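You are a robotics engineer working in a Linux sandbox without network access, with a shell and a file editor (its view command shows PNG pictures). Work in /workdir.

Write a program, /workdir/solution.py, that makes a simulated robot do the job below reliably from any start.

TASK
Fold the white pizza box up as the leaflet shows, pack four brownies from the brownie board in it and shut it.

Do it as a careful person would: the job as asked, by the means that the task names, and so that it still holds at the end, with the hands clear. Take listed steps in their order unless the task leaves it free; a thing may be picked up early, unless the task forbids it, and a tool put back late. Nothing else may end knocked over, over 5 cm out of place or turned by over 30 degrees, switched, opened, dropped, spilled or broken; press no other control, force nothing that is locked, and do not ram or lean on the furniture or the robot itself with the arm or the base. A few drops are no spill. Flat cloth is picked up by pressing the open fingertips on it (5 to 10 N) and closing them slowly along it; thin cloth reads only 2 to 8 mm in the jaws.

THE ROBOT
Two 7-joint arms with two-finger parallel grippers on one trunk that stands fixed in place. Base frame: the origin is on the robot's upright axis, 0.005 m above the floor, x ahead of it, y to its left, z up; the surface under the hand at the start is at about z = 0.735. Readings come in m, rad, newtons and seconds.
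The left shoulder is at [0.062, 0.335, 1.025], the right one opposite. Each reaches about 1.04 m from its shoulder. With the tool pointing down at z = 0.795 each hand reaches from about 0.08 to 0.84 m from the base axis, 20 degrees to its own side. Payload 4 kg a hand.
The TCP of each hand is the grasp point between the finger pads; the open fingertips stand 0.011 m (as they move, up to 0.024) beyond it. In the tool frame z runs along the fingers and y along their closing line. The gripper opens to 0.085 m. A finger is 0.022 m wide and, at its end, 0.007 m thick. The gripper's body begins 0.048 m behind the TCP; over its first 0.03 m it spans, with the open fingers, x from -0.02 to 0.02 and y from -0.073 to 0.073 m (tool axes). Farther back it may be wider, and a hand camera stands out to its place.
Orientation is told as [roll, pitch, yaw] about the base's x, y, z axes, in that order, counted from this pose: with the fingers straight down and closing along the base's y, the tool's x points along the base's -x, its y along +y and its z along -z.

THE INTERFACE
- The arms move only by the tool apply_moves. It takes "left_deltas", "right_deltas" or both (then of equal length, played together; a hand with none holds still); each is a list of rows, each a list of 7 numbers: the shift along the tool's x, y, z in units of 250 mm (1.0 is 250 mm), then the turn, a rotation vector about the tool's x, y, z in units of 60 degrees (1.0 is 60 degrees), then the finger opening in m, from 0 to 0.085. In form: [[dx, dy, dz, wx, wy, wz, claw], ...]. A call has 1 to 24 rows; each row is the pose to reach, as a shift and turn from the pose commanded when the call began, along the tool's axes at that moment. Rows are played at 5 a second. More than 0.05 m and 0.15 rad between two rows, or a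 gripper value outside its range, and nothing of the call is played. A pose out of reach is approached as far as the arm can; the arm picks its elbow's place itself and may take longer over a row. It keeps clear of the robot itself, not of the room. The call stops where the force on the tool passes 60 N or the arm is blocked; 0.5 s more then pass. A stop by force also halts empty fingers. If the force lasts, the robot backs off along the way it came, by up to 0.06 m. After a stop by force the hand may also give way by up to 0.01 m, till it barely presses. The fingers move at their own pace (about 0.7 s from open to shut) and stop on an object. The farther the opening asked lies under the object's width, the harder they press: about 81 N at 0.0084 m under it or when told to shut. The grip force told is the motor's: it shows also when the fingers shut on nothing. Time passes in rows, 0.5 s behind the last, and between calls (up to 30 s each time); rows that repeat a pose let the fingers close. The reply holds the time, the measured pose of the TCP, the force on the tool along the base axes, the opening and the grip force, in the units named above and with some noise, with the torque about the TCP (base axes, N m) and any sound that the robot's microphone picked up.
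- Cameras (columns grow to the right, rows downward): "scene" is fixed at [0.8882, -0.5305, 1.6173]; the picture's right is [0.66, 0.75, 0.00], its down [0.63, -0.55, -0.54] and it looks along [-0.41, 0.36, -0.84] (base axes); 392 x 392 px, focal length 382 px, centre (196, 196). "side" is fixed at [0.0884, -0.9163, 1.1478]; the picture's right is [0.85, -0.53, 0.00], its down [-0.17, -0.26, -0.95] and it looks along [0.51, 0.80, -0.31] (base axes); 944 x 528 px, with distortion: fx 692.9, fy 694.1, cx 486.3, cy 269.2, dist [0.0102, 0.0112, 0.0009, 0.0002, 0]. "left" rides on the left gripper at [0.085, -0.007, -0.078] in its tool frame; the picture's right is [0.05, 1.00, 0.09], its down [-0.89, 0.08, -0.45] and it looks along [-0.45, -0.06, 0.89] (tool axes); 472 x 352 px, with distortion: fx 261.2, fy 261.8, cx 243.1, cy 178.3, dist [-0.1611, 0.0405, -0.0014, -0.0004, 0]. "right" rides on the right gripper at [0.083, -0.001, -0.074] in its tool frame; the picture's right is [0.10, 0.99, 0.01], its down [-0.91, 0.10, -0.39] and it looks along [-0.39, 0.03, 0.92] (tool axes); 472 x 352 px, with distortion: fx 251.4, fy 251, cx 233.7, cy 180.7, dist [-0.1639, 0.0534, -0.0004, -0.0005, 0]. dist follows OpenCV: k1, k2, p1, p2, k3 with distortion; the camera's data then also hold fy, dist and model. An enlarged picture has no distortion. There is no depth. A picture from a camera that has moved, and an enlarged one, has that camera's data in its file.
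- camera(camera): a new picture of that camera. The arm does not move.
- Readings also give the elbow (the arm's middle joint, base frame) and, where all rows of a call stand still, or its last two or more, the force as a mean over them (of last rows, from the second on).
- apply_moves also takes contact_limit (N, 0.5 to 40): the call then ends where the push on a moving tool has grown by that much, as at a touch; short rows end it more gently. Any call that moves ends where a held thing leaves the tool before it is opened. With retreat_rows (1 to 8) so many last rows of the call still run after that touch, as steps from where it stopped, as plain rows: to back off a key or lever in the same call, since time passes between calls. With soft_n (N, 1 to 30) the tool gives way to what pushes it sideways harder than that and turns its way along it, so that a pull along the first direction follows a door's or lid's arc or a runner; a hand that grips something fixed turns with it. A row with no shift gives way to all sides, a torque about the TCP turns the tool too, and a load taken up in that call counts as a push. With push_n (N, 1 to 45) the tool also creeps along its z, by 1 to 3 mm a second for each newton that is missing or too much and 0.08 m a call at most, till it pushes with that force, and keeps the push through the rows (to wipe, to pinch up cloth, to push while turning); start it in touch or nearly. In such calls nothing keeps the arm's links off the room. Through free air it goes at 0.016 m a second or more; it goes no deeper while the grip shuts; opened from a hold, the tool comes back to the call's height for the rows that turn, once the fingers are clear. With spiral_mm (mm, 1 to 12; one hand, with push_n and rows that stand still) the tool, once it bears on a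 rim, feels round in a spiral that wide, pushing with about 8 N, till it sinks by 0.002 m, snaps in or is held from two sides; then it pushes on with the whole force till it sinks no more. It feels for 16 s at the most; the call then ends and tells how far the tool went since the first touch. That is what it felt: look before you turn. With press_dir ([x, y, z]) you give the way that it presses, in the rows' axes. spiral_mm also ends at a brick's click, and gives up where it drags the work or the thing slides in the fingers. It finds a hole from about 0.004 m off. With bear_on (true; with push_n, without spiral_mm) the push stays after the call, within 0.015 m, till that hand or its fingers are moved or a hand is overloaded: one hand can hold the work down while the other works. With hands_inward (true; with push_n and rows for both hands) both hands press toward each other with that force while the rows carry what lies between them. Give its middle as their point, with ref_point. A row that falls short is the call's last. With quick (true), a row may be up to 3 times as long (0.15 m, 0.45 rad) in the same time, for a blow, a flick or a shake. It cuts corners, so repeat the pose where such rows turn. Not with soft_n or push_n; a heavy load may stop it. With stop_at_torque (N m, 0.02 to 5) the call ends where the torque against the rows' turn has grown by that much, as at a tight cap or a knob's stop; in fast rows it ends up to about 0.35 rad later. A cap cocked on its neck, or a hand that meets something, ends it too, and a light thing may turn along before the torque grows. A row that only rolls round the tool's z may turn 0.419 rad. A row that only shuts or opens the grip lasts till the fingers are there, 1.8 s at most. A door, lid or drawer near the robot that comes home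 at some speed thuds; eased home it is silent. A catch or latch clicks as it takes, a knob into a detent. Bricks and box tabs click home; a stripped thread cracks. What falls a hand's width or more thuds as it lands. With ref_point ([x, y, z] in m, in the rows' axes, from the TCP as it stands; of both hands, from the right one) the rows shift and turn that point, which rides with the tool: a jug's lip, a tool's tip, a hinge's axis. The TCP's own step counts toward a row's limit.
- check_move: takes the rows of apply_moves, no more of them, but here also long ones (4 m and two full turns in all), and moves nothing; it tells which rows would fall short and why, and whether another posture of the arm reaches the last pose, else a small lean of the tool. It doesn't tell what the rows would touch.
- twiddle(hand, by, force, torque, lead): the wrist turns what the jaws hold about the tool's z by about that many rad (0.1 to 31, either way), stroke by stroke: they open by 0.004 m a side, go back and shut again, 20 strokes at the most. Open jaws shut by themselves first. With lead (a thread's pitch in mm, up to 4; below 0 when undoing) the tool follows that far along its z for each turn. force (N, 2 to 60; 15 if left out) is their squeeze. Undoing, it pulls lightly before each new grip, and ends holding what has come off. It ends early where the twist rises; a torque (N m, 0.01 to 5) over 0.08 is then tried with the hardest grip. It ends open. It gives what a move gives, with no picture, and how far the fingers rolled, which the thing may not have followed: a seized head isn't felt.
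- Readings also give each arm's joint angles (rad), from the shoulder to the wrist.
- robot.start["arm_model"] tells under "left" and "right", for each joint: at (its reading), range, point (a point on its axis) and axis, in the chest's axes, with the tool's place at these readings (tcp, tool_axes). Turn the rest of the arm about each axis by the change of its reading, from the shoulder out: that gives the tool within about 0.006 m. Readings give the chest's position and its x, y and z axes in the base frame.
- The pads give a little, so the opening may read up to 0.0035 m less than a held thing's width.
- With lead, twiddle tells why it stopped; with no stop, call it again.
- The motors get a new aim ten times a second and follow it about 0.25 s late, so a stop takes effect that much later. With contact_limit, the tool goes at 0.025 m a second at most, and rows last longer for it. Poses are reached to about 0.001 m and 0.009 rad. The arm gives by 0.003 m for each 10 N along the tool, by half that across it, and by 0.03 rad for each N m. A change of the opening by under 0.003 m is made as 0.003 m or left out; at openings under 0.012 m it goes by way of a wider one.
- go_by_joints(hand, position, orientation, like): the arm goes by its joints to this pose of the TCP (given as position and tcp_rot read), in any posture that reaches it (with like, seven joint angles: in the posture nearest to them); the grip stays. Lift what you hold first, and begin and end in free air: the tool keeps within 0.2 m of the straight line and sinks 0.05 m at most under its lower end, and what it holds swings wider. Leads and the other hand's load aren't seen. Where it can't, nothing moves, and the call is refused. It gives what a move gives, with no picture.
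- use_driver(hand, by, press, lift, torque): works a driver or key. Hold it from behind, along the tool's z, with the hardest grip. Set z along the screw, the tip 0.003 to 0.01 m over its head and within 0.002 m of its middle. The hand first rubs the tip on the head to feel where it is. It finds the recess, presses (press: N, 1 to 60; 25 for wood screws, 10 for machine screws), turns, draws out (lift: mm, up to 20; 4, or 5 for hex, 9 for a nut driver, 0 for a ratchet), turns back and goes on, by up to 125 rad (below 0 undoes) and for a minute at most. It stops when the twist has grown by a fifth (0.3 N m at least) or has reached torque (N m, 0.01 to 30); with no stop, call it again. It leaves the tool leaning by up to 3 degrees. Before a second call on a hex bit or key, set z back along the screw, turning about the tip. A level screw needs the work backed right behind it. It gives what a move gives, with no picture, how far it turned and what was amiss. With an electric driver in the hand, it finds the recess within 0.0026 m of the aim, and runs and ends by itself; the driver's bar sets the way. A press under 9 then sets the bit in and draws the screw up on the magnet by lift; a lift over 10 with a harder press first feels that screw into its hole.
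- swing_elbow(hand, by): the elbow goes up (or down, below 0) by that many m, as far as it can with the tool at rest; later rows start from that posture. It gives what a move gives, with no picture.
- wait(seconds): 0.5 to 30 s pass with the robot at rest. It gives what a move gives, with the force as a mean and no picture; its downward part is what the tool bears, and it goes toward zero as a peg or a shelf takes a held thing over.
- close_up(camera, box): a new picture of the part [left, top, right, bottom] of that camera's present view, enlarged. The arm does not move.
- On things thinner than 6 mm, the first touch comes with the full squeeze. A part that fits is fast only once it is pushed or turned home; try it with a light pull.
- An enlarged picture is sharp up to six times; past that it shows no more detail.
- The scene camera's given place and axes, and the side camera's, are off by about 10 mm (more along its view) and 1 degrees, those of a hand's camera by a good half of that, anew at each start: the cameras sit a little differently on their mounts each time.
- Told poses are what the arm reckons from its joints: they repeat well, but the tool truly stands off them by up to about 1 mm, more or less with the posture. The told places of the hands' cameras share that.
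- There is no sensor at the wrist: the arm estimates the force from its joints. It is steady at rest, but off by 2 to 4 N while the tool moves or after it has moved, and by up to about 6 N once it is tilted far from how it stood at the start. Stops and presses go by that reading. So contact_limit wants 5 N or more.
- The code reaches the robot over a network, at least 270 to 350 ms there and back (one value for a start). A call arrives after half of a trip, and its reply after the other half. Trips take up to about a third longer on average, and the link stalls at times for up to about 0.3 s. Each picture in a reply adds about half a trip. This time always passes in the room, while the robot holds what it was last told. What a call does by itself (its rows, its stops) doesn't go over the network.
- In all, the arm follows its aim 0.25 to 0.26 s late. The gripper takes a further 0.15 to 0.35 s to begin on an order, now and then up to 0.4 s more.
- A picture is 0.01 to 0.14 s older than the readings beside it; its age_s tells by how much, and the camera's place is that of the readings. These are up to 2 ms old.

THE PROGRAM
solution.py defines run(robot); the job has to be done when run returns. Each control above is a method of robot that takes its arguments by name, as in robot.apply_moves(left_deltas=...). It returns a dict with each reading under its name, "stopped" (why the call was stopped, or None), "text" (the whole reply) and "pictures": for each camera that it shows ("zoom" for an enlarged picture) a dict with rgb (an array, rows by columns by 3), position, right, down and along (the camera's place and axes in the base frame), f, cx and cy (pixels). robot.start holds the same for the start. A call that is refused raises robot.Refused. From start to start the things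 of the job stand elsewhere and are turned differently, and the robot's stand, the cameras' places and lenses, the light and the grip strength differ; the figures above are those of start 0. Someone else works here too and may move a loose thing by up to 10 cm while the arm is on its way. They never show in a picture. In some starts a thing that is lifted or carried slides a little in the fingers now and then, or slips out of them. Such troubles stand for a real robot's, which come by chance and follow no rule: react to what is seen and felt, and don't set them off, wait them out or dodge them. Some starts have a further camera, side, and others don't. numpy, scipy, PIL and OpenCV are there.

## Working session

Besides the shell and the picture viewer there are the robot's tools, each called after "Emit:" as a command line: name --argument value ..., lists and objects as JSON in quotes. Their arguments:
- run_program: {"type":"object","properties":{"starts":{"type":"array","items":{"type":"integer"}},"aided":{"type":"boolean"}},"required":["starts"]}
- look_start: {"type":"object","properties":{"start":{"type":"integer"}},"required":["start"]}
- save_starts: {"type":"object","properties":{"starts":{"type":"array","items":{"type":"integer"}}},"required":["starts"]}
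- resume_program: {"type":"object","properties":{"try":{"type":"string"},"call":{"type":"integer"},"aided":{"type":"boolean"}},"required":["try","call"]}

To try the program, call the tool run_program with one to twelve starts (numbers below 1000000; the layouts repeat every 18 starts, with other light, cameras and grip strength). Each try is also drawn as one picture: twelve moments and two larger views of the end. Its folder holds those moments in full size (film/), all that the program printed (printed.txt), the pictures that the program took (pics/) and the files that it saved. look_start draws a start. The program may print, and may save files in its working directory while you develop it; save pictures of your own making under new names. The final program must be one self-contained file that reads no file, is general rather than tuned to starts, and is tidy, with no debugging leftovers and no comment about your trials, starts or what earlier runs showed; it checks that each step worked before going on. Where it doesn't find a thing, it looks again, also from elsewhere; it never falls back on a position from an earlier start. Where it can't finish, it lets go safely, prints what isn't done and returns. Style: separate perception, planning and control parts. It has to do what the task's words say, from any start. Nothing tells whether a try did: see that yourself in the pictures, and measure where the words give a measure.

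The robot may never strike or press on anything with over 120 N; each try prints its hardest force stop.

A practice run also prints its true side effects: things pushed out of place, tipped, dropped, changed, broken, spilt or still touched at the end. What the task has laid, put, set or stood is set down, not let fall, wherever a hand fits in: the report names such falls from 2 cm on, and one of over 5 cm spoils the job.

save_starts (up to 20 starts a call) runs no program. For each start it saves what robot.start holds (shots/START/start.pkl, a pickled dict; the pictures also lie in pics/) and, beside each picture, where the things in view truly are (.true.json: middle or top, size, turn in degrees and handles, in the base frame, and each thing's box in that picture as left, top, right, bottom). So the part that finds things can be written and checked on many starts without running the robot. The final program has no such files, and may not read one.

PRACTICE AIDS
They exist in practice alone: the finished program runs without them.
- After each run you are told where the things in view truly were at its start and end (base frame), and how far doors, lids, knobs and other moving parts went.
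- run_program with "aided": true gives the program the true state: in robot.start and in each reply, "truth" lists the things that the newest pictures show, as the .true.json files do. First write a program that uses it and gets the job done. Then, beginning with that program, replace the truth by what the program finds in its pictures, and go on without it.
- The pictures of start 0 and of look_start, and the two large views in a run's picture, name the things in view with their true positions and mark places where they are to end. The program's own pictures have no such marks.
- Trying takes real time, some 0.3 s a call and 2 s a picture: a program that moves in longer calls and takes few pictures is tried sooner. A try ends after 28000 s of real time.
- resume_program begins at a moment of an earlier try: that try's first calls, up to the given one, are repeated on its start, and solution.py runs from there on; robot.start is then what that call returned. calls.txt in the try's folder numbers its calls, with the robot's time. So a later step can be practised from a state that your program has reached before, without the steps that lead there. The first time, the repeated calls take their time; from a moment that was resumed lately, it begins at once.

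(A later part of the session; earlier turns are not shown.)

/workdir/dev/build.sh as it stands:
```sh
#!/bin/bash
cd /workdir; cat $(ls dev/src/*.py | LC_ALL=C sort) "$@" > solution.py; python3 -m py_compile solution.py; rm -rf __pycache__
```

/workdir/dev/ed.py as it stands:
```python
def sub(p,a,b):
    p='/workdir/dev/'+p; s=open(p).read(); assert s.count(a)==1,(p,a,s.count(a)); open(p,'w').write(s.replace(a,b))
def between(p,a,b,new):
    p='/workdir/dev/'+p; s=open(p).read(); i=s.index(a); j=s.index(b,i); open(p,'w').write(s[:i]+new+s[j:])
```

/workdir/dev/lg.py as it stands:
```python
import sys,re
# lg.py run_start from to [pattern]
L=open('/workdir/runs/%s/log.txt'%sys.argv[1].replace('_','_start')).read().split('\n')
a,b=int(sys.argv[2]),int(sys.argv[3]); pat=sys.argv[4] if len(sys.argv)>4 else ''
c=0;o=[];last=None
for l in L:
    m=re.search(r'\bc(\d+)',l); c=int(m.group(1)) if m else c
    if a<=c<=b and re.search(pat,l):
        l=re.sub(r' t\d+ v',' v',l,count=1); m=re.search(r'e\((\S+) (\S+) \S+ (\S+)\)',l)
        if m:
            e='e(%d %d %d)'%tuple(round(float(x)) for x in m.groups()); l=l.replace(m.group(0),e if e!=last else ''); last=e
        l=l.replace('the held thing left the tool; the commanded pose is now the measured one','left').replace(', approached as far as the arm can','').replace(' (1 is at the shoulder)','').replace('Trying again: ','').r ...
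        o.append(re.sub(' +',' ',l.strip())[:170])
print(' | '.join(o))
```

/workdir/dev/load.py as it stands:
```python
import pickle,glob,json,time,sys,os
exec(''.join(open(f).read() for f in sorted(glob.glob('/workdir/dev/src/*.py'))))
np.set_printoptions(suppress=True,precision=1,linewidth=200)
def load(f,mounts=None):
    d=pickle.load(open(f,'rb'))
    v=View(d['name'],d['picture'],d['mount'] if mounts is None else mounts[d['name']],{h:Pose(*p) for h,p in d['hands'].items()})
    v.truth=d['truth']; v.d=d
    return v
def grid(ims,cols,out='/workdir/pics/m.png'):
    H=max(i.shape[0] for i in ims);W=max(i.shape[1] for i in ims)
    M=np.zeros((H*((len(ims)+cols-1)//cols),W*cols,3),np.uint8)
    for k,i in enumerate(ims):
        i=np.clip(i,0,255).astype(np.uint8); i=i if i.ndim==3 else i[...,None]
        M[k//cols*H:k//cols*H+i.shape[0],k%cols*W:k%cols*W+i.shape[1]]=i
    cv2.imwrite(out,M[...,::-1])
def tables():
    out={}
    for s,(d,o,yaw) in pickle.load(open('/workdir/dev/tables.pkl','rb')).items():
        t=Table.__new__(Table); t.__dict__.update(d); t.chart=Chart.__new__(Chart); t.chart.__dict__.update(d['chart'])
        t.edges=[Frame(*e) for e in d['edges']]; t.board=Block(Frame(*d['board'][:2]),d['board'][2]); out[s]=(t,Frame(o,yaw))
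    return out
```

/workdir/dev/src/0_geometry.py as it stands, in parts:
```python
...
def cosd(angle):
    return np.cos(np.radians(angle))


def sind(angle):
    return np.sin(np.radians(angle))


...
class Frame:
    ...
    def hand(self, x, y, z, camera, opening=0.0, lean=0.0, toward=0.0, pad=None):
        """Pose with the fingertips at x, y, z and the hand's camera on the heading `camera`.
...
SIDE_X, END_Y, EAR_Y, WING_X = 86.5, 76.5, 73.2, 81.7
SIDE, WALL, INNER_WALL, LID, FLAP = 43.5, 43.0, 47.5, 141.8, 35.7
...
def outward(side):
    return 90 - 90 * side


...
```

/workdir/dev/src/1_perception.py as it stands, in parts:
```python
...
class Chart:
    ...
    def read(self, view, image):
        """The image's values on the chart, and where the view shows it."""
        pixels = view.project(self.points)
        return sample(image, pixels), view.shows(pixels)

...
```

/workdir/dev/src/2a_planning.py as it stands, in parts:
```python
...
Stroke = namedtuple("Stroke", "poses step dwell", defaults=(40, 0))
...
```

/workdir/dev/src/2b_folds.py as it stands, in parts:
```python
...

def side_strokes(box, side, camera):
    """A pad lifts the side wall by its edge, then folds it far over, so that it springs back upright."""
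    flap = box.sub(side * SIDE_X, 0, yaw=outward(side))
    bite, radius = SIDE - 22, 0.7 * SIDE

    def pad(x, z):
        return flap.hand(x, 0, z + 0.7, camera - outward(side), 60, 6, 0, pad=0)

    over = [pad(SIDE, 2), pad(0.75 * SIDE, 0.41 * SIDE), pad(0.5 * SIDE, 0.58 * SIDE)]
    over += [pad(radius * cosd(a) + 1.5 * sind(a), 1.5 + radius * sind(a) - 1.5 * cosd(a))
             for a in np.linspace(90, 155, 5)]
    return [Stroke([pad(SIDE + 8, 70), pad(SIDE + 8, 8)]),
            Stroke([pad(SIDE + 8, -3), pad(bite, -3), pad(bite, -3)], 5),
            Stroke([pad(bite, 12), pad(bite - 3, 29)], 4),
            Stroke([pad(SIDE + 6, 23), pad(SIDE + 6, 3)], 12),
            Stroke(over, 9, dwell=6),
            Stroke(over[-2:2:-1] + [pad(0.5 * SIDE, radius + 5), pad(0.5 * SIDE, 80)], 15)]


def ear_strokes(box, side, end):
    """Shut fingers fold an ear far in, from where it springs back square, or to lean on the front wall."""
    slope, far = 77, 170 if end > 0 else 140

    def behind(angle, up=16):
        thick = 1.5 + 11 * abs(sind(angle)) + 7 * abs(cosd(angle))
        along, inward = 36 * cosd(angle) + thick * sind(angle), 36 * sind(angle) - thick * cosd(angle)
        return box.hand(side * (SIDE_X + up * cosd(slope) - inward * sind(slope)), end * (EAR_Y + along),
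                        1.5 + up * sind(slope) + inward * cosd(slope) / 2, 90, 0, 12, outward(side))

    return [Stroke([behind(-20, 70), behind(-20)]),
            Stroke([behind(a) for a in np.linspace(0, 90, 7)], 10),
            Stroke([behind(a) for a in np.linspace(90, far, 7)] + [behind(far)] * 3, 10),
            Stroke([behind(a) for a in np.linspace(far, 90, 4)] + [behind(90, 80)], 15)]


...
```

Emit:
resume_program --try "117_start57" --call 61 --aided true

```text
start 57: the program ran to its end; ended at 175 s after 13 calls; force stops 0; side effects: treat box is still touched; picture: runs/121_start57/film.png
truly, at the start (base frame, m): white pizza box middle [0.438, 0.161, 0.736], turned -123.0 degrees; brownie middle [0.463, -0.33, 0.759], turned -173.0 degrees; white pizza box inside top [0.44, 0.16, 0.738], turned -123.0 degrees; brownie middle [0.361, -0.271, 0.759], turned 143.0 degrees; brownie middle [0.448, -0.215, 0.759], turned 20.0 degrees; brownie middle [0.513, -0.262, 0.759], turned 167.0 degrees; white pizza box back wall middle [0.521, 0.108, 0.736], turned to -0.0 degrees (shut 90.0, open 0.0); white pizza box lid middle [0.6, 0.058, 0.736], turned to 0.0 degrees (shut 90.0, open 0.0); white pizza box right back ear middle [0.463, 0.018, 0.736], turned to 0.0 degrees (shut 90.0, open 0.0); white pizza box left back ear middle [0.579, 0.2, 0.736], turned to 0.0 degrees (shut 90.0, open 0.0); white pizza box right lid wing middle [0.549, -0.026, 0.736], turned to 0.0 degrees (shut 90.0, open 0.0); white pizza box left lid wing middle [0.655, 0.14, 0.736], turned to 0.0 degrees (shut 90.0, open 0.0); white pizza box right side middle [0.38, 0.07, 0.736], turned to 0.0 degrees (shut 90.0, open 0.0); brownie board middle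 [0.46, -0.28, 0.741], turned 135.0 degrees; white pizza box lid flap middle [0.674, 0.011, 0.736], turned to 0.0 degrees (shut 90.0, open 0.0); white pizza box left side middle [0.497, 0.252, 0.736], turned to 0.0 degrees (shut 90.0, open 0.0)
truly, at the end (base frame, m): white pizza box middle [0.522, 0.145, 0.736], turned -95.0 degrees; brownie middle [0.463, -0.33, 0.759], turned -173.0 degrees; white pizza box inside top [0.523, 0.145, 0.738], turned -95.0 degrees; brownie middle [0.361, -0.271, 0.759], turned 143.0 degrees; brownie middle [0.448, -0.215, 0.759], turned 20.0 degrees; brownie middle [0.513, -0.262, 0.759], turned 167.0 degrees; white pizza box left side middle [0.529, 0.234, 0.758], turned to 81.6 degrees (shut 90.0, open 0.0); white pizza box right side middle [0.513, 0.037, 0.739], turned to 6.9 degrees (shut 90.0, open 0.0); white pizza box left front ear middle [0.429, 0.243, 0.758], turned to -0.9 degrees (shut 90.0, open 0.0); white pizza box left back ear middle [0.627, 0.226, 0.758], turned to -0.9 degrees (shut 90.0, open 0.0); white pizza box front wall middle [0.424, 0.153, 0.736], turned to 0.2 degrees (shut 90.0, open 0.0); white pizza box back wall middle [0.62, 0.137, 0.736], turned to 0.0 degrees (shut 90.0, open 0.0); white pizza box wall top middle [0.399, 0.155, 0.737], turned to 0.0 degrees (shut 90.0, open 0.0); white pizza box right front ear middle [0.413, 0.046, 0.739], turned to 0.3 degrees (shut 90.0, open 0.0); white pizza box right back ear middle [0.61, 0.029, 0.739], turned to 0.2 degrees (shut 90.0, open 0.0); white pizza box inner wall middle [0.375, 0.157, 0.737], turned to -0.0 degrees (shut 90.0, open 0.0)
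truly, parts that move: white pizza box back wall turns from 90 (shut) to 0 (open) degrees: -0 at the start, -0.4 to -0 on the way, 0 at the end; white pizza box lid turns from 90 (shut) to 0 (open) degrees: 0 at the start, 0 to 0.1 on the way, 0.1 at the end; white pizza box right back ear turns from 90 (shut) to 0 (open) degrees: 0 at the start, 0 to 0.2 on the way, 0.2 at the end; white pizza box left back ear turns from 90 (shut) to 0 (open) degrees: 0 at the start, -10.3 to 0 on the way, -0.9 at the end; white pizza box right lid wing turns from 90 (shut) to 0 (open) degrees: 0 at the start, 0 to 0.1 on the way, 0.1 at the end; white pizza box left lid wing turns from 90 (shut) to 0 (open) degrees: 0 at the start, 0 to 0 on the way, 0 at the end; white pizza box right side turns from 90 (shut) to 0 (open) degrees: 0 at the start, 0 to 6.9 on the way, 6.9 at the end; white pizza box lid flap turns from 90 (shut) to 0 (open) degrees: 0 at the start, 0 to 0 on the way, 0 at the end
1 right {'side': 1, 'camera': 90}
(52.6 8.6)F0,0 a0 b-0.5
(36.9 0.6)F18,7 a0 b-5.5
(19.2 30.6)F0,0 a7 b-6.5
(51.0 4.0)F0,-1 a7 b-6.5
(-26.2 17.8)F0,-1 a7 b-5.5
(23.5 82.3)F0,0 a7 b-5.5
```

```bash
cd /workdir && python3 dev/lg.py 117_54 270 420 'take|lift|grip_force|PRINT|!'; echo; python3 dev/lg.py 117_55 270 470 'take|lift|grip_force|PRINT|!|is_shut'
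```

```text
c285 v65 take sq4.2 (0,-2,13 y0 s46.6/46 t0) e(0 0 0) | c288 v67 lift 0.0 g1.7(0,-2,23 y0 s42.4/46 t0) | c290 v67 grip_force 1.5(0,-4,15 y0 s42.4/46 t0) | c308 v72 take sq4.4 (0,-1,13 y-1 s46.4/46 t0) e(1 -1 0) | c311 v74 lift 0.0 g0.2(1,-2,23 y-1 s42.0/46 t0) | c313 v74 grip_force 0.0(-69,-4,-37 y0 s42.0/46 t0) | c317 v74 grip_force 0.0(-70,-4,-37 y0 s42.0/46 t0) | PRINT c317 the brownie has left the fingers. | c334 v79 take sq5.4 (1,-2,13 y0 s46.6/46 t0) e(0 -1 0) | c337 v81 lift 0.0 g1.3(1,-2,23 y0 s41.2/46 t0) | c339 v81 grip_force 0.9(0,-5,14 y0 s41.2/46 t1) | c357 v86 take sq6.0 (0,-1,13 y0 s46.8/46 t0) | c360 v88 lift 0.0 g2.7(0,-1,23 y0 s40.8/46 t0) | c362 v88 grip_force 2.2(0,-4,15 y0 s40.8/46 t0) | c380 v93 take sq6.0 (0,-3,7 y-1 s46.8/46 t19) | c383 v95 lift 0.0 g5.6(0,-3,17 y-1 s40.8/46 t19) | c385 v95 grip_force 5.7(0,-5,9 y-1 s40.8/46 t19) | ! c406 stopped in row 4 (left hand): left | PRINT c418 The box is folded,packed and shut.

c290 v65 take sq4.5 (1,-2,13 y0 s44.1/45 t0) e(0 0 0) | c293 v67 lift 0.0 g1.7(-1,-2,22 y0 s39.6/45 t0) | c295 v67 grip_force 1.4(0,-4,13 y0 s39.6/45 t0) | c313 v72 take sq3.4 (-1,0,13 y0 s44.1/45 t0) | c316 v74 lift 0.0 g1.1(1,0,22 y0 s40.7/45 t0) | c318 v74 grip_force 1.5(0,-2,13 y0 s40.7/45 t0) | c336 v79 take sq9.7 (0,-1,13 y0 s44.1/45 t0) | c340 v81 lift 9.0 g0.0(0,-2,13 y0 s41.1/45 t0) | PRINT c340 the brownie slips in the fingers. | c357 v86 take sq4.5 (0,-5,13 y0 s44.1/45 t0) | c361 v88 lift 9.0 g1.6(1,-6,13 y0 s39.6/45 t0) | PRINT c361 the brownie slips in the fingers. | c378 v93 take sq6.7 (1,-5,13 y0 s44.1/45 t0) | c381 v95 lift 0.0 g1.0(1,-5,23 y0 s37.7/45 t0) | c382 v95 grip_force 1.5(0,-8,13 y0 s37.7/45 t0) | c400 v100 take sq5.6 (1,-2,13 y0 s44.1/45 t0) | c403 v102 lift 0.0 g1.4(0,-2,22 y0 s38.5/45 t0)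 | c405 v102 grip_force 1.5(0,-4,14 y0 s38.5/45 t0) | ! c426 stopped in row 3 (left hand): left | c434 v107 is_shut [0.3] | PRINT c434 the lid isn't shut. | c458 v111 is_shut [0.4] | PRINT c458 Stopped: the lid isn't shut. Not done: shutting the box.
```

```bash
cd /workdir && cat > /tmp/e.py <<'EOF'
exec(open('dev/ed.py').read())
between('src/2b_folds.py','def side_strokes','def ear_strokes','''def side_strokes(box, side, camera):
    """A pad lifts the side wall by its edge, gets under that and folds it far over, so that it springs back upright."""
    flap = box.sub(side * SIDE_X, 0, yaw=outward(side))
    beyond, bite, radius = SIDE + 8, SIDE - 22, 0.7 * SIDE

    def pad(x, z):
        return flap.hand(x, 0, z + 0.7, camera - outward(side), 60, 6, 0, pad=0)

    over = [pad(radius * cosd(a) + 1.5 * sind(a), 1.5 + radius * sind(a) - 1.5 * cosd(a)) for a in np.linspace(90, 155, 5)]
    return [Stroke([pad(beyond, 70), pad(beyond, 8)]),
            Stroke([pad(beyond, -3), pad(bite, -3), pad(bite, -3)], 5),
            Stroke([pad(bite, 10), pad(bite - 4, 22)], 2),
            Stroke([pad(beyond, 22), pad(beyond, -1), pad(beyond, -1)], 10),
            Stroke([pad(bite + 4, -1), pad(bite, 8), pad(bite - 4, 21)], 4),
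            Stroke(over, 9, dwell=6),
            Stroke(over[-2::-1] + [pad(0.5 * SIDE, radius + 5), pad(0.5 * SIDE, 80)], 15)]


''')
EOF
cat dev/ed.py; python3 /tmp/e.py; grep -n -A22 'def side_strokes' dev/src/2b_folds.py | tail -6
python3 dev/resume.py 117_64:14:31,117_57:20:61 "$(cat /tmp/sd1)"
```

```text
def sub(p,a,b):
    p='/workdir/dev/'+p; s=open(p).read(); assert s.count(a)==1,(p,a,s.count(a)); open(p,'w').write(s.replace(a,b))
def between(p,a,b,new):
    p='/workdir/dev/'+p; s=open(p).read(); i=s.index(a); j=s.index(b,i); open(p,'w').write(s[:i]+new+s[j:])
27-
28-def ear_strokes(box, side, end):
29-    """Shut fingers fold an ear far in, from where it springs back square, or to lean on the front wall."""
30-    slope, far = 77, 170 if end > 0 else 140
31-
32-    def behind(angle, up=16):
[('117_64:14:31', 67.8), ('117_57:20:61', 140.2)]
```

Emit:
resume_program --try "117_start64" --call 31 --aided true

```text
start 64: the program ran to its end; ended at 109 s after 15 calls; force stops 0; side effects: treat box is still touched; picture: runs/122_start64/film.png
truly, at the start (base frame, m): white pizza box middle [0.558, 0.07, 0.732], turned -117.0 degrees; brownie middle [0.51, -0.238, 0.757], turned -116.0 degrees; white pizza box inside top [0.56, 0.069, 0.733], turned -117.0 degrees; brownie middle [0.589, -0.336, 0.757], turned 118.0 degrees; brownie middle [0.426, -0.309, 0.757], turned 129.0 degrees; brownie middle [0.483, -0.401, 0.757], turned 131.0 degrees; white pizza box right front ear middle [0.42, 0.019, 0.732], turned to -0.0 degrees (shut 90.0, open 0.0); white pizza box inner wall middle [0.427, 0.136, 0.732], turned to 0.0 degrees (shut 90.0, open 0.0); white pizza box wall top middle [0.449, 0.125, 0.732], turned to -0.0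 degrees (shut 90.0, open 0.0); white pizza box front wall middle [0.471, 0.114, 0.732], turned to -0.0 degrees (shut 90.0, open 0.0); white pizza box right side middle [0.51, -0.027, 0.732], turned to 0.0 degrees (shut 90.0, open 0.0); brownie board middle [0.508, -0.313, 0.737], turned 34.0 degrees; white pizza box right back ear middle [0.597, -0.071, 0.732], turned to 0.0 degrees (shut 90.0, open 0.0); white pizza box left front ear middle [0.518, 0.211, 0.732], turned to -0.0 degrees (shut 90.0, open 0.0); white pizza box back wall middle [0.646, 0.025, 0.732], turned to -0.0 degrees (shut 90.0, open 0.0); white pizza box left side middle [0.607, 0.166, 0.732], turned to 0.0 degrees (shut 90.0, open 0.0)
truly, at the end (base frame, m): white pizza box middle [0.558, 0.068, 0.732], turned -117.0 degrees; brownie middle [0.51, -0.238, 0.757], turned -116.0 degrees; white pizza box inside top [0.559, 0.068, 0.733], turned -117.0 degrees; brownie middle [0.589, -0.336, 0.757], turned 118.0 degrees; brownie middle [0.426, -0.309, 0.757], turned 129.0 degrees; brownie middle [0.483, -0.401, 0.757], turned 131.0 degrees; white pizza box right side middle [0.509, -0.028, 0.732], turned to 0.0 degrees (shut 90.0, open 0.0); white pizza box left side middle [0.598, 0.149, 0.753], turned to 80.8 degrees (shut 90.0, open 0.0); white pizza box back wall middle [0.645, 0.024, 0.732], turned to 0.0 degrees (shut 90.0, open 0.0); white pizza box front wall middle [0.47, 0.113, 0.732], turned to -0.0 degrees (shut 90.0, open 0.0); white pizza box right back ear middle [0.596, -0.072, 0.732], turned to 0.0 degrees (shut 90.0, open 0.0); white pizza box right front ear middle [0.419, 0.017, 0.732], turned to -0.0 degrees (shut 90.0, open 0.0); white pizza box left back ear middle [0.686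, 0.105, 0.753], turned to -1.0 degrees (shut 90.0, open 0.0); white pizza box left front ear middle [0.509, 0.194, 0.753], turned to -0.9 degrees (shut 90.0, open 0.0); white pizza box wall top middle [0.448, 0.124, 0.732], turned to -0.0 degrees (shut 90.0, open 0.0); white pizza box inner wall middle [0.426, 0.135, 0.732], turned to -0.0 degrees (shut 90.0, open 0.0)
truly, parts that move: white pizza box right front ear turns from 90 (shut) to 0 (open) degrees: -0 at the start, -0 to -0 on the way, -0 at the end; white pizza box inner wall turns from 90 (shut) to 0 (open) degrees: 0 at the start, 0 to 0 on the way, -0 at the end; white pizza box wall top turns from 90 (shut) to 0 (open) degrees: -0 at the start, -0 to -0 on the way, -0 at the end; white pizza box front wall turns from 90 (shut) to 0 (open) degrees: -0 at the start, -0 to -0 on the way, -0 at the end; white pizza box right side turns from 90 (shut) to 0 (open) degrees: 0 at the start, 0 to 0 on the way, 0 at the end; white pizza box right back ear turns from 90 (shut) to 0 (open) degrees: 0 at the start, 0 to 0 on the way, 0 at the end; white pizza box left front ear turns from 90 (shut) to 0 (open) degrees: -0 at the start, -7.2 to -0 on the way, -0.9 at the end; white pizza box back wall turns from 90 (shut) to 0 (open) degrees: -0 at the start, -0 to -0 on the way, 0 at the end
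-1 left {'side': -1, 'camera': 90}
(52.1 9.2)F-1,2 a0 b-0.6
(40.8 0.9)F20,1 a0 b-1.5
(31.6 26.1)F14,2 a36 b-1.5
(52.2 1.1)F-2,4 a14 b-1.5
(25.1 22.8)F6,0 a50 b-2.4
(-22.4 20.7)F5,9 a138 b-2.4
(22.7 81.2)F-1,0 a81 b-2.4
```

Emit:
resume_program --try "117_start57" --call 61 --aided true

```text
start 57: the program ran to its end; ended at 178 s after 14 calls; force stops 0; side effects: treat box is still touched; picture: runs/123_start57/film.png
truly, at the start (base frame, m): white pizza box middle [0.438, 0.161, 0.736], turned -123.0 degrees; brownie middle [0.463, -0.33, 0.759], turned -173.0 degrees; white pizza box inside top [0.44, 0.16, 0.738], turned -123.0 degrees; brownie middle [0.361, -0.271, 0.759], turned 143.0 degrees; brownie middle [0.448, -0.215, 0.759], turned 20.0 degrees; brownie middle [0.513, -0.262, 0.759], turned 167.0 degrees; white pizza box back wall middle [0.521, 0.108, 0.736], turned to -0.0 degrees (shut 90.0, open 0.0); white pizza box lid middle [0.6, 0.058, 0.736], turned to 0.0 degrees (shut 90.0, open 0.0); white pizza box right back ear middle [0.463, 0.018, 0.736], turned to 0.0 degrees (shut 90.0, open 0.0); white pizza box left back ear middle [0.579, 0.2, 0.736], turned to 0.0 degrees (shut 90.0, open 0.0); white pizza box right lid wing middle [0.549, -0.026, 0.736], turned to 0.0 degrees (shut 90.0, open 0.0); white pizza box left lid wing middle [0.655, 0.14, 0.736], turned to 0.0 degrees (shut 90.0, open 0.0); white pizza box right side middle [0.38, 0.07, 0.736], turned to 0.0 degrees (shut 90.0, open 0.0); brownie board middle [0.46, -0.28, 0.741], turned 135.0 degrees; white pizza box lid flap middle [0.674, 0.011, 0.736], turned to 0.0 degrees (shut 90.0, open 0.0); white pizza box left side middle [0.497, 0.252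, 0.736], turned to 0.0 degrees (shut 90.0, open 0.0)
truly, at the end (base frame, m): white pizza box middle [0.522, 0.146, 0.736], turned -95.0 degrees; brownie middle [0.463, -0.33, 0.759], turned -173.0 degrees; white pizza box inside top [0.524, 0.145, 0.738], turned -95.0 degrees; brownie middle [0.361, -0.271, 0.759], turned 143.0 degrees; brownie middle [0.448, -0.215, 0.759], turned 20.0 degrees; brownie middle [0.513, -0.262, 0.759], turned 167.0 degrees; white pizza box left side middle [0.53, 0.235, 0.758], turned to 81.6 degrees (shut 90.0, open 0.0); white pizza box right side middle [0.515, 0.055, 0.758], turned to 79.3 degrees (shut 90.0, open 0.0); white pizza box left front ear middle [0.43, 0.244, 0.758], turned to -0.9 degrees (shut 90.0, open 0.0); white pizza box left back ear middle [0.627, 0.227, 0.758], turned to -0.9 degrees (shut 90.0, open 0.0); white pizza box front wall middle [0.424, 0.154, 0.736], turned to 0.2 degrees (shut 90.0, open 0.0); white pizza box back wall middle [0.62, 0.137, 0.736], turned to 0.0 degrees (shut 90.0, open 0.0); white pizza box right front ear middle [0.415, 0.063, 0.757], turned to -1.3 degrees (shut 90.0, open 0.0); white pizza box right back ear middle [0.612, 0.047, 0.757], turned to -1.3 degrees (shut 90.0, open 0.0); white pizza box wall top middle [0.4, 0.156, 0.737], turned to 0.0 degrees (shut 90.0, open 0.0); white pizza box inner wall middle [0.375, 0.158, 0.737], turned to -0.0 degrees (shut 90.0, open 0.0)
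truly, parts that move: white pizza box back wall turns from 90 (shut) to 0 (open) degrees: -0 at the start, -0.1 to -0 on the way, 0 at the end; white pizza box lid turns from 90 (shut) to 0 (open) degrees: 0 at the start, 0 to 0.1 on the way, 0.1 at the end; white pizza box right back ear turns from 90 (shut) to 0 (open) degrees: 0 at the start, -2.1 to 0.2 on the way, -1.3 at the end; white pizza box left back ear turns from 90 (shut) to 0 (open) degrees: 0 at the start, -0.9 to 0 on the way, -0.9 at the end; white pizza box right lid wing turns from 90 (shut) to 0 (open) degrees: 0 at the start, 0 to 0.1 on the way, 0.1 at the end; white pizza box left lid wing turns from 90 (shut) to 0 (open) degrees: 0 at the start, 0 to 0 on the way, 0 at the end; white pizza box right side turns from 90 (shut) to 0 (open) degrees: 0 at the start, 0 to 135.4 on the way, 79.3 at the end; white pizza box lid flap turns from 90 (shut) to 0 (open) degrees: 0 at the start, 0 to 0 on the way, 0 at the end
1 right {'side': 1, 'camera': 90}
(52.5 9.1)F0,0 a0 b-0.5
(37.3 0.7)F18,7 a0 b-5.5
(29.6 22.6)F13,1 a31 b-6.5
(52.6 0.7)F0,0 a11 b-6.5
(26.6 21.0)F9,1 a41 b-6.5
(-24.8 20.7)F4,5 a135 b-6.5
(22.3 81.3)F0,-1 a79 b-6.5
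```

```bash
cd /workdir && ls runs/117_start54 | grep -v pkl; python3 dev/lg.py 117_54 300 385; echo;  python3 dev/lg.py 117_55 325 362; cat dev/src/1b_things.py
```

```text
calls.txt
film
film.png
log.txt
pics
printed.txt
solution.py
c304 v72 close_in (-1,-1,13 y-1 s43.7/46 t0)(-1,-2,13 y-4 s44.2/46 t0) e(1 -1 0) | c308 v72 take sq4.4 (0,-1,13 y-1 s46.4/46 t0) | c311 v74 lift 0.0 g0.2(1,-2,23 y-1 s42.0/46 t0) | c313 v74 grip_force 0.0(-69,-4,-37 y0 s42.0/46 t0) | c317 v74 grip_force 0.0(-70,-4,-37 y0 s42.0/46 t0) | PRINT c317 the brownie has left the fingers. | c320 v74 slide_to_station 506,103,735,1 | c323 v76 locate 0.92 e(0 -1 0) | c323 v76 slide_to_station 507,103,735,1 | c330 v79 close_in (1,0,13 y0 s43.7/46 t0)(1,-2,13 y0 s43.7/46 t0) | c334 v79 take sq5.4 (1,-2,13 y0 s46.6/46 t0) | c337 v81 lift 0.0 g1.3(1,-2,23 y0 s41.2/46 t0) | c339 v81 grip_force 0.9(0,-5,14 y0 s41.2/46 t1) | c341 v81 play r w41.2 g1 | c343 v81 slide_to_station 507,103,735,1 | c346 v83 locate 0.92 | c346 v83 slide_to_station 507,103,735,1 | c353 v86 close_in (-1,-1,13 y-1 s44.6/46 t0)(0,-1,13 y-1 s43.3/46 t0) | c357 v86 take sq6.0 (0,-1,13 y0 s46.8/46 t0) | c360 v88 lift 0.0 g2.7(0,-1,23 y0 s40.8/46 t0) | c362 v88 grip_force 2.2(0,-4,15 y0 s40.8/46 t0) | c364 v88 play r w40.8 g2 | c366 v88 slide_to_station 507,103,735,1 | c369 v90 locate 0.94 | c369 v90 slide_to_station 507,103,735,1 | c376 v93 close_in (2,0,19 y-2 s44.2/46 t18)(-1,-2,19 y-2 s43.3/46 t18) | c380 v93 take sq6.0 (0,-3,7 y-1 s46.8/46 t19) | c383 v95 lift 0.0 g5.6(0,-3,17 y-1 s40.8/46 t19) | c385 v95 grip_force 5.7(0,-5,9 y-1 s40.8/46 t19)

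c325 v76 locate 0.93 e(0 0 0) | c325 v76 slide_to_station 482,189,740,-20 | c332 v79 close_in (0,0,13 y-6 s42.4/45 t0)(0,-2,13 y-1 s41.0/45 t0) | c336 v79 take sq9.7 (0,-1,13 y0 s44.1/45 t0) | c340 v81 lift 9.0 g0.0(0,-2,13 y0 s41.1/45 t0) | PRINT c340 the brownie slips in the fingers. | c343 v81 slide_to_station 482,189,740,-20 | c346 v83 locate 0.91 | c346 v83 slide_to_station 482,189,740,-20 | c353 v86 close_in (0,0,13 y-5 s41.0/45 t0)(-5,-6,13 y-1 s47.8/45 t0) | c357 v86 take sq4.5 (0,-5,13 y0 s44.1/45 t0) | c361 v88 lift 9.0 g1.6(1,-6,13 y0 s39.6/45 t0) | PRINT c361 the brownie slips in the fingers.


Block = namedtuple("Block", "place size")


def dark_spots(view, low, high, height):
    """Middles of brownie-sized dark patches on this level, the clearest first."""
    chart = Chart(np.array(low[:2]) - 45, np.array(high[:2]) + 45, height, 2.0)
    red, shown = chart.read(view, view.rgb[..., 0])
    red = cv2.blur(red, (3, 3))
    core = ndimage.maximum_filter(cv2.blur(np.where(shown, red, np.float32(255)), (9, 9)), 7)
    ring = [np.roll(red * shown, (round(22 * sind(a)), round(22 * cosd(a))), (0, 1)) for a in range(0, 360, 20)]
    contrast = cv2.GaussianBlur(np.log((np.percentile(ring, 40, axis=0) + 5) / (core + 5)), (0, 0), 2)
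    peaks = (contrast == ndimage.maximum_filter(contrast, 31)) & (contrast > 0.3)
    return chart.points[peaks][np.argsort(-contrast[peaks])]


def fit_block(views, foot, height, sizes, play):
    """The square block whose edges show best, standing within `play` of `foot`."""
    cell = sizes[0] / 90
    steps = np.arange(-sizes[1] / 2 - play, sizes[1] / 2 + play, cell)
    band = np.linspace(-0.4, 0.4, 15) * sizes[0]

    def edge_strength(frame):
        strength = 0
        for view, level in itertools.product(views, (0, height)):
            pixels = view.project(frame.at(np.concatenate(np.meshgrid(steps, band, level), axis=-1)))
            colours = np.array([sample(view.rgb[..., k], pixels) for k in range(3)])
            slopes = ndimage.gaussian_filter1d(colours - 0.6 * colours[2], 1.3, order=1) * view.shows(pixels)
            in_sight = (level > 0) | (np.sign(steps) * (frame.local(view.eye)[0] - steps) > 0)
            strength = strength + np.linalg.norm(np.median(slopes, axis=1), axis=0) * in_sight
        return np.sqrt(strength)

    def best_at(frame):
        strengths = np.array([edge_strength(frame), edge_strength(frame.sub(0, 0, yaw=90))])
        pairs = [strengths[:, :-span] + strengths[:, span:] for span in range(90, int(sizes[1] / cell))]
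        pair = max(pairs, key=lambda both: both.max(axis=1).sum())
        size = (len(steps) - pair.shape[1]) * cell
        return pair.max(axis=1).sum(), Block(frame.sub(*(steps[pair.argmax(axis=1)] + size / 2)), size)

    block = Block(Frame(foot), 0)
    for turns in (range(0, 90, 3), range(-4, 5)):
        block = max((best_at(block.place.sub(0, 0, yaw=by)) for by in turns), key=lambda found: found[0])[1]
    return block


def beyond_block(block, points):
    """Level distances of the points from a block, below zero within it."""
    beyond = np.abs(block.place.local(points)[..., :2]) - block.size / 2
    return np.linalg.norm(np.maximum(beyond, 0), axis=-1) + np.minimum(beyond.max(axis=-1), 0)


def within(outline, points):
    """Which of the points, in the outline's own frame, lie inside it."""
    low = outline[:, :2].min(axis=0) - 2
    columns, rows = (outline[:, :2].max(axis=0) - low + 3).astype(int)
    mask = cv2.fillPoly(np.zeros((rows, columns), np.float32), [np.round(outline[:, :2] - low).astype(np.int32)], 1)
    return sample(mask, points[..., :2] - low) > 0.5


def table_edge(points, votes, headings):
    """The line that cuts off the most cells that aren't wood, as a frame with x pointing onto the table."""
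    best = (np.inf, None)
    for angle in headings:
        depths = Frame(yaw=angle).local(points)[:, 0]
        order = np.argsort(depths)
        cut_off = np.cumsum(votes[order])
        if cut_off.min() < best[0]:
            best = (cut_off.min(), Frame(points[order[cut_off.argmin()]], angle))
    return best[1]


class Table:
    """A map of the table top: where it ends, and how far it is to the things that stand on it."""

    def __init__(self, views, blank):
        self.chart = chart = Chart((100, -700), (1100, 800), blank.origin[2], 5.0)
        card = within(BLANK_OUTLINE, blank.local(chart.points))
        near_card = ndimage.binary_dilation(card, iterations=3)
        around = ndimage.binary_dilation(near_card, iterations=12) & ~near_card
        wood, pale = np.zeros(card.shape), np.zeros(card.shape)
        for hand in HANDS:
            warmth, shown = map(np.array, zip(*(chart.read(view, view.warmth) for view in views if view.name == hand)))
            if (shown & card).sum() > 100:
                warm = warmth > (np.median(warmth[shown & card]) + np.median(warmth[shown & around])) / 2
                wood += (shown & warm).sum(axis=0)
                pale += (shown & ~warm & ~near_card).sum(axis=0)
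        votes = np.sign(wood - pale)
        near, left = chart.points[..., 0] < 520, chart.points[..., 1] > 450
        front = table_edge(chart.points[near], votes[near], range(-20, 21))
        self.edges = [front, table_edge(chart.points[left], votes[left], [front.yaw - 90])]
        far = (chart.points[..., 0] > 650) & (chart.points[..., 1] < 150) & ~near_card
        covered = ((pale > 0) | far) & (wood == 0) & (self.from_edge(chart.points) > 30)
        parts, _ = ndimage.label(ndimage.binary_opening(covered, np.ones((3, 3))))
        stand = (parts > 0) & (np.bincount(parts.ravel())[parts] * chart.cell ** 2 > 12000)
        stand[:, -1] = True
        self.to_stand = chart.cell * ndimage.distance_transform_edt(~stand)
        self.board = None

    def from_edge(self, points):
        return np.min([edge.local(points)[..., 0] for edge in self.edges], axis=0)

    def clearance(self, points):
        """Distances to the leaflet's stand, the board with its brownies and what juts over the table's left end."""
        height = points[..., 2] - self.chart.height
        stand = np.hypot(sample(self.to_stand, self.chart.cells(points)), np.maximum(height - STAND_HEIGHT, 0))
        board = np.maximum(beyond_block(self.board, points), height - BOARD_HEIGHT - BROWNIE_HEIGHT)
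        return np.min([stand, board, self.edges[1].local(points)[..., 0] - np.clip(height, 0, 80)], axis=0)


def top_patch(view, image, place, half=12):
    """The image's values where a brownie at this place has its top."""
    steps = np.linspace(-half, half, 9)
    return sample(image, view.project(place.at([(x, y, BROWNIE_HEIGHT) for x in steps for y in steps])))


def stands_out(view, place):
    """Whether a brownie's top at this place is both darker and less warm than the wood round it, as no shadow is."""
    ring = view.project(place.at([(50 * cosd(a), 50 * sind(a), BROWNIE_HEIGHT) for a in range(0, 360, 10)]))
    ring = ring[view.shows(ring)]
    return len(ring) > 0 and all(
        np.percentile(sample(image, ring), 65) - np.median(top_patch(view, image, place)) > least
        for image, least in ((np.log(view.rgb[..., 0] + 6), 0.35), (view.warmth, 0.08)))


def covers_place(view, place):
    """Whether a brownie shows in all quarters of this place: darker than wood, or less brown where it glares."""
    red = view.rgb[..., 0]
    signs = [(red, 5), (red - 0.8 * view.rgb[..., 2], 55)]
    return all(sum(np.percentile(top_patch(view, image, place.sub(11 * x, 11 * y), 8), rank)
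                   / max(np.median(image[view.clear > 0]), 20) for image, rank in signs) < 1.7
               for x in BOTH for y in BOTH)


def without_dark_things(view):
    masked, red = copy.copy(view), cv2.blur(view.rgb[..., 0], (3, 3))
    broad = ndimage.minimum_filter(ndimage.maximum_filter(red, 11), 21)
    masked.clear = view.clear * (broad > 0.55 * ndimage.maximum_filter(broad, 61))
    return masked


def find_board(views, table):
    """The board, looked for under the brownies."""
    top = table.chart.height + BOARD_HEIGHT + BROWNIE_HEIGHT
    spots = np.array([spot[:2] for view in views for spot in dark_spots(view, view.eye - 230, view.eye + 230, top)
                      if table.from_edge(spot) > 25 and stands_out(view, Frame(spot - BROWNIE_HEIGHT * UP))])
    if len(spots) < 4:
        raise Failure("the brownies aren't found")
    gaps = cdist(spots, spots)
    spots = spots[gaps[gaps.sum(axis=1).argmin()] < BOARD_SIZES[1]]
    middle = (spots.min(axis=0) + spots.max(axis=0)) / 2
    overhead = sorted(views, key=lambda view: np.linalg.norm(view.eye[:2] - middle))[:2]
    return fit_block([without_dark_things(view) for view in overhead], (*middle, table.chart.height),
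                     BOARD_HEIGHT, BOARD_SIZES, 25)


def tray_block(box):
    return Block(box, np.array([2 * SIDE_X + CARD, 2 * END_Y + CARD]))


def over_tray(box, point):
    return beyond_block(tray_block(box), point) < 0


def loose_brownies(view, table, box):
    """The brownies on the board and on the table that a picture shows from nearly above."""
    level = table.chart.height
    feet = [(spot[0], spot[1], level + BOARD_HEIGHT * (beyond_block(table.board, spot) < 0))
            for spot in dark_spots(view, view.eye - 130, view.eye + 130, level + BOARD_HEIGHT / 2 + BROWNIE_HEIGHT)
            if table.from_edge(spot) > 25 and not over_tray(box, spot)]
    blocks = [fit_block([view], foot, BROWNIE_HEIGHT, BROWNIE_SIZES, 14) for foot in feet]
    return [block for block in blocks if stands_out(view, block.place)]


def slip_between(before, after, place):
    """How far a brownie, first seen at this place, has stayed behind the hand whose camera took both pictures."""
    points = place.at([(x, y, BROWNIE_HEIGHT) for x in range(-14, 15) for y in range(-10, 45)])

    def pattern(view, shift):
        return np.log(sample(view.grey, view.project(points + shift)) + 6)

    rise = after.eye - before.eye
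    return min(np.arange(0, rise[2] + 1, 0.5), key=lambda slip: np.std(pattern(before, 0) - pattern(after, rise - slip * UP)))


class TrayView(namedtuple("TrayView", "view box")):
    """A picture of the open box from above. Against one of the empty box, it tells brownies from shadows."""

    def brightness(self, spot):
        view, box = self
        patch = top_patch(view, view.blue, box.sub(spot[0], spot[1], CARD))
        return (np.percentile(patch, 70) + 5) / (np.percentile(top_patch(view, view.blue, box, 80), 90) + 5)

    def holds(self, spot, empty):
        return self.brightness(spot) < 0.6 * empty.brightness(spot)

    def brownies(self, empty):
        view, box = self
        spots = dark_spots(view, box.origin - 110, box.origin + 110, box.origin[2] + CARD + BROWNIE_HEIGHT)
        blocks = [fit_block([view], spot - BROWNIE_HEIGHT * UP, BROWNIE_HEIGHT, BROWNIE_SIZES, 14)
                  for spot in spots if over_tray(box, spot)]
        return [block for block in blocks if self.holds(box.local(block.place.origin), empty)]
```

```bash
cd /workdir && cat dev/show.py; python3 dev/show.py 3 1 117_54:73,76,91 117_55:79,105,106
```

```text
exec(open('/workdir/dev/load.py').read())
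# usage: show.py cols scale run:idx,idx ...
ims=[]
for a in sys.argv[3:]:
    r,ks=a.split(':')
    for k in ks.split(','):
        fs=sorted(glob.glob('runs/%s/v*.pkl'%r.replace('_','_start'))); d=pickle.load(open(fs[int(k)],'rb')); im=np.array(d['picture']['rgb'],np.uint8)
        im=cv2.resize(im,None,fx=float(sys.argv[2]),fy=float(sys.argv[2]),interpolation=cv2.INTER_CUBIC)
        cv2.putText(im,r+':'+k,(3,12),0,0.4,(0,255,0)); ims.append(im)
grid(ims,int(sys.argv[1]))
```

View /workdir/pics/m.png

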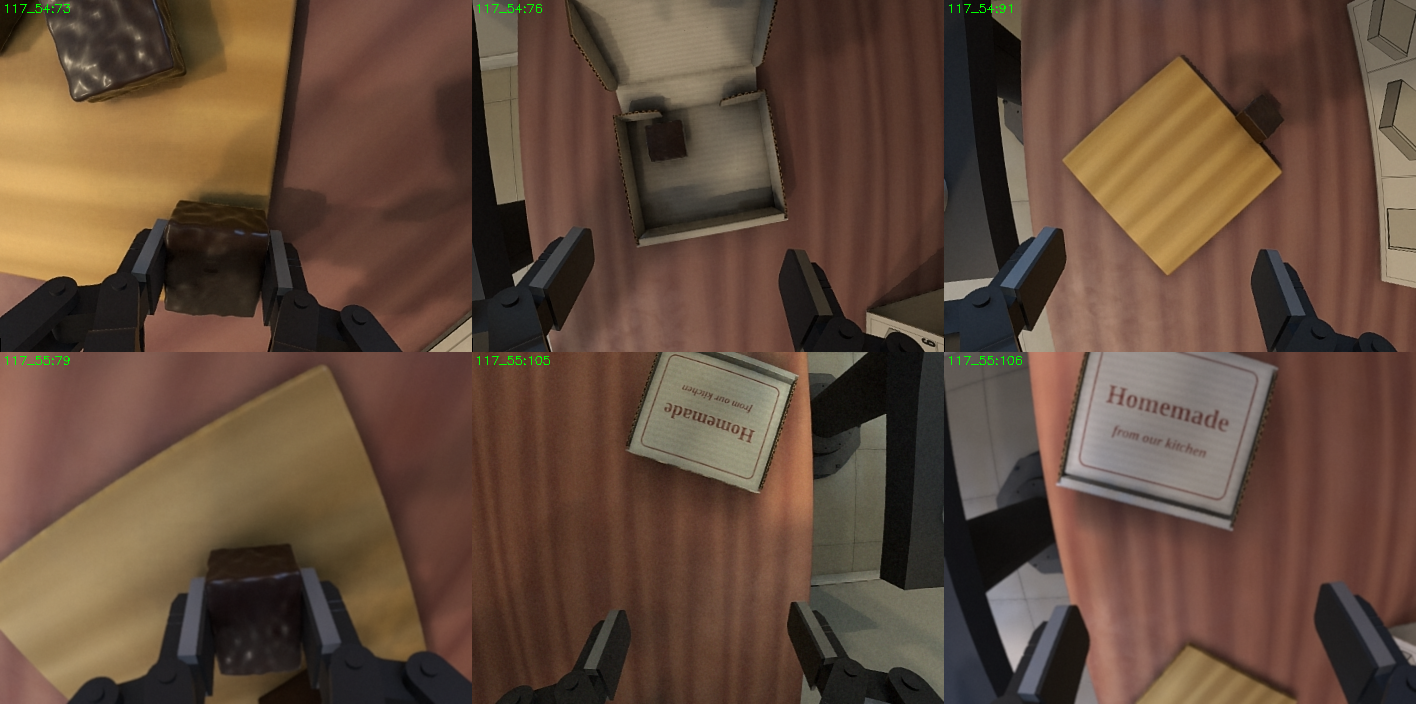

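```bash
cd /workdir && tail -n 40 /tmp/ex1 /tmp/ex2 /tmp/ex3 | cut -c1-220; for r in runs/10[4-9]_* runs/11[0-6]_*; do echo $r $(wc -c < $r/printed.txt) $(wc -c < $r/log.txt) $(ls $r | grep -v -E 'pkl|film|pics|calls|printed|solution|log.txt'); done; sed -n 330,341p runs/117_start55/calls.txt
```

```text
==> /tmp/ex1 <==
j.look_down_on(j.table.board.place.origin)
B=[t for t in brownies()]
def near(p): return min(brownies(),key=lambda t:np.linalg.norm(np.array(t['centre'])*1000-p))
def plc(t): return Frame([*np.array(t['centre'][:2])*1000,t['foot_top_z'][0]*1000],wrap(t['yaw'],90))
def est(pl):
    j.close_in(Block(pl,48)); return '<%.1f>'%j.note[1].size
for t,share in zip(B,LEVELS):
    j.look_down_on(j.table.board.place.origin)
    pl=plc(t); z0=t['centre'][2]*1000; size=t['size'][0]*1000; w=size*(1-share); o=[est(pl)]
    for k in range(24):
        pl=plc(near(pl.origin)); P=lambda h,w:brownie_pose(pl,h,w)
        A.move(12,right=[P(0,size+12)]+[P(0,size+8)]*4); c=NCALL[0]
        A.move(right=[P(0,w-0.7)]*2+[P(0,w)]*8); q=size-A.pose('right').opening
        A.move(5,right=[P(10,w)]*20); s=10+z0-near(pl.origin)['centre'][2]*1000; q2=size-A.pose('right').opening
        o.append('%.0f%s:%.0f%s'%(q,'>%.0f'%q2 if abs(q2-q)>1 else '',s,'!'*(NCALL[0]-c-2)))
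        A.move(5,right=[P(0,w)]*2+[P(0,size+12)]*3)
        if k%8==7: o.append(est(pl))
    _print(share,size,*o)

==> /tmp/ex2 <==
j.look_down_on(j.table.board.place.origin)
B=[t for t in brownies()]
def near(p): return min(brownies(),key=lambda t:np.linalg.norm(np.array(t['centre'])*1000-p))
def plc(t): return Frame([*np.array(t['centre'][:2])*1000,t['foot_top_z'][0]*1000],wrap(t['yaw'],90))
def wid(pl):
    v=A.look('right'); xs=np.arange(-28,28.1,0.25)
    g=np.mean([sample(v.grey,v.project(pl.at([(x,y,24) for x in xs]))) for y in range(14,21)],0)
    d=np.gradient(ndimage.gaussian_filter1d(np.log(g+6),2))
    return xs[160+np.argmax(d[160:])]-xs[np.argmin(d[:64])]
for t,(name,calls) in zip(B,PATS):
    j.look_down_on(j.table.board.place.origin)
    pl=plc(t); size=t['size'][0]*1000; j.close_in(Block(pl,48)); o=''
    P=lambda q:brownie_pose(pl,0,size-q)
    A.move(12,right=[P(-16)]*6); s0=wid(pl); bad=0
    for k in range(N):
        pl=plc(near(pl.origin)); A.move(right=[P(-8)]*3); e=''; ds=[]; r=0.5*np.sin(k)
        for qs in calls:
            c=NCALL[0]; A.move(right=[P(q+r) for q in qs]); e+=str(len(ds)+1)*(NCALL[0]-c-1)
            ds.append(size-A.pose('right').opening-qs[-1]-r); log(name,k,'%.2f %.2f g%.1f'%(size-qs[-1]-r,A.pose('right').opening,A.reply['right_grip_force']),e)
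        c=NCALL[0]; w=size-qs[-1]-r; A.move(5,right=[brownie_pose(pl,10,w)]*14); sl=10+(t['centre'][2]-near(pl.origin)['centre'][2])*1000
        A.move(5,right=[brownie_pose(pl,0,w)]); e+='?'*(NCALL[0]-c-2); ds.append(w-A.pose('right').opening); log('slip',sl,ds[-1])
        if sl>2.5: e+='s'
        A.move(right=[P(-16)]*6); s=wid(pl); log('wid',s)
        o+=e+('.' if max(abs(np.array(ds)+0.1))<1.1 else '(%s)'%' '.join('%+.1f'%d for d in ds))
        bad=bad+1 if s<s0-2 else 0
        if bad: o+='[%.0f]'%(s-s0)
        if bad==2: break
    _print(name,s0,k,o)

==> /tmp/ex3 <==
j.look_down_on(j.table.board.place.origin)
B=[t for t in brownies()]
def near(p): return min(brownies(),key=lambda t:np.linalg.norm(np.array(t['centre'])*1000-p))
def plc(t): return Frame([*np.array(t['centre'][:2])*1000,t['foot_top_z'][0]*1000],wrap(t['yaw'],90))
def wid(pl):
    v=A.look('right'); xs=np.arange(-28,28.1,0.25)
    g=np.mean([sample(v.grey,v.project(pl.at([(x,y,24) for x in xs]))) for y in range(14,21)],0)
    d=np.gradient(ndimage.gaussian_filter1d(np.log(g+6),2))
    return xs[160+np.argmax(d[160:])]-xs[np.argmin(d[:64])]
for t,(name,calls) in zip(B,PATS):
    j.look_down_on(j.table.board.place.origin)
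    pl=plc(t); size=t['size'][0]*1000; j.close_in(Block(pl,48)); o=''
    P=lambda q:brownie_pose(pl,0,size-q)
    A.move(12,right=[P(-16)]*6); s0=wid(pl); D=[]; A.move(right=[P(-8)]*4)
    for k in range(N):
        e=''; r=0.5*np.sin(k)
        for i,qs in enumerate(calls):
            c=NCALL[0]; A.move(right=[P(q+r) for q in qs]); e+=str(i+1)*(NCALL[0]-c-1)
        d=size-A.pose('right').opening-max(qs)-r; D.append(d)
        o+=e+('.' if abs(d+0.2)<1 else '(%+.1f)'%d)
        if k%6==5:
            A.move(right=[P(-16)]*8); s=wid(pl); pl=plc(near(pl.origin))
            if s<s0-3: o+='[%.0f]'%(s-s0); break
        A.move(right=[P(-8)]*4)
    _print(name,k,'%.2f±%.2f'%(np.mean(D),np.std(D)),o)
runs/104_start17 549 1367
runs/105_start17 553 1300
runs/106_start11 554 1297
runs/107_start11 520 1077
runs/108_start6 508 1130
runs/109_start17 506 1222
runs/110_start11 52
runs/111_start11 53
runs/112_start2 592 1702
runs/113_start2 220 4580
runs/114_start2 468 14262
runs/115_start2 527 19343
runs/116_start2 332 1923
330 725.9 s apply_moves
331 727.3 s apply_moves
332 727.8 s camera
333 729.5 s apply_moves
334 732.1 s apply_moves
335 733.8 s apply_moves
336 737.7 s apply_moves
337 738.0 s camera
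338 743.2 s apply_moves
339 743.5 s camera
340 745.0 s apply_moves
341 746.5 s apply_movesbash: runs/110_start11/log.txt: No such file or directory
bash: runs/111_start11/log.txt: No such file or directory
```

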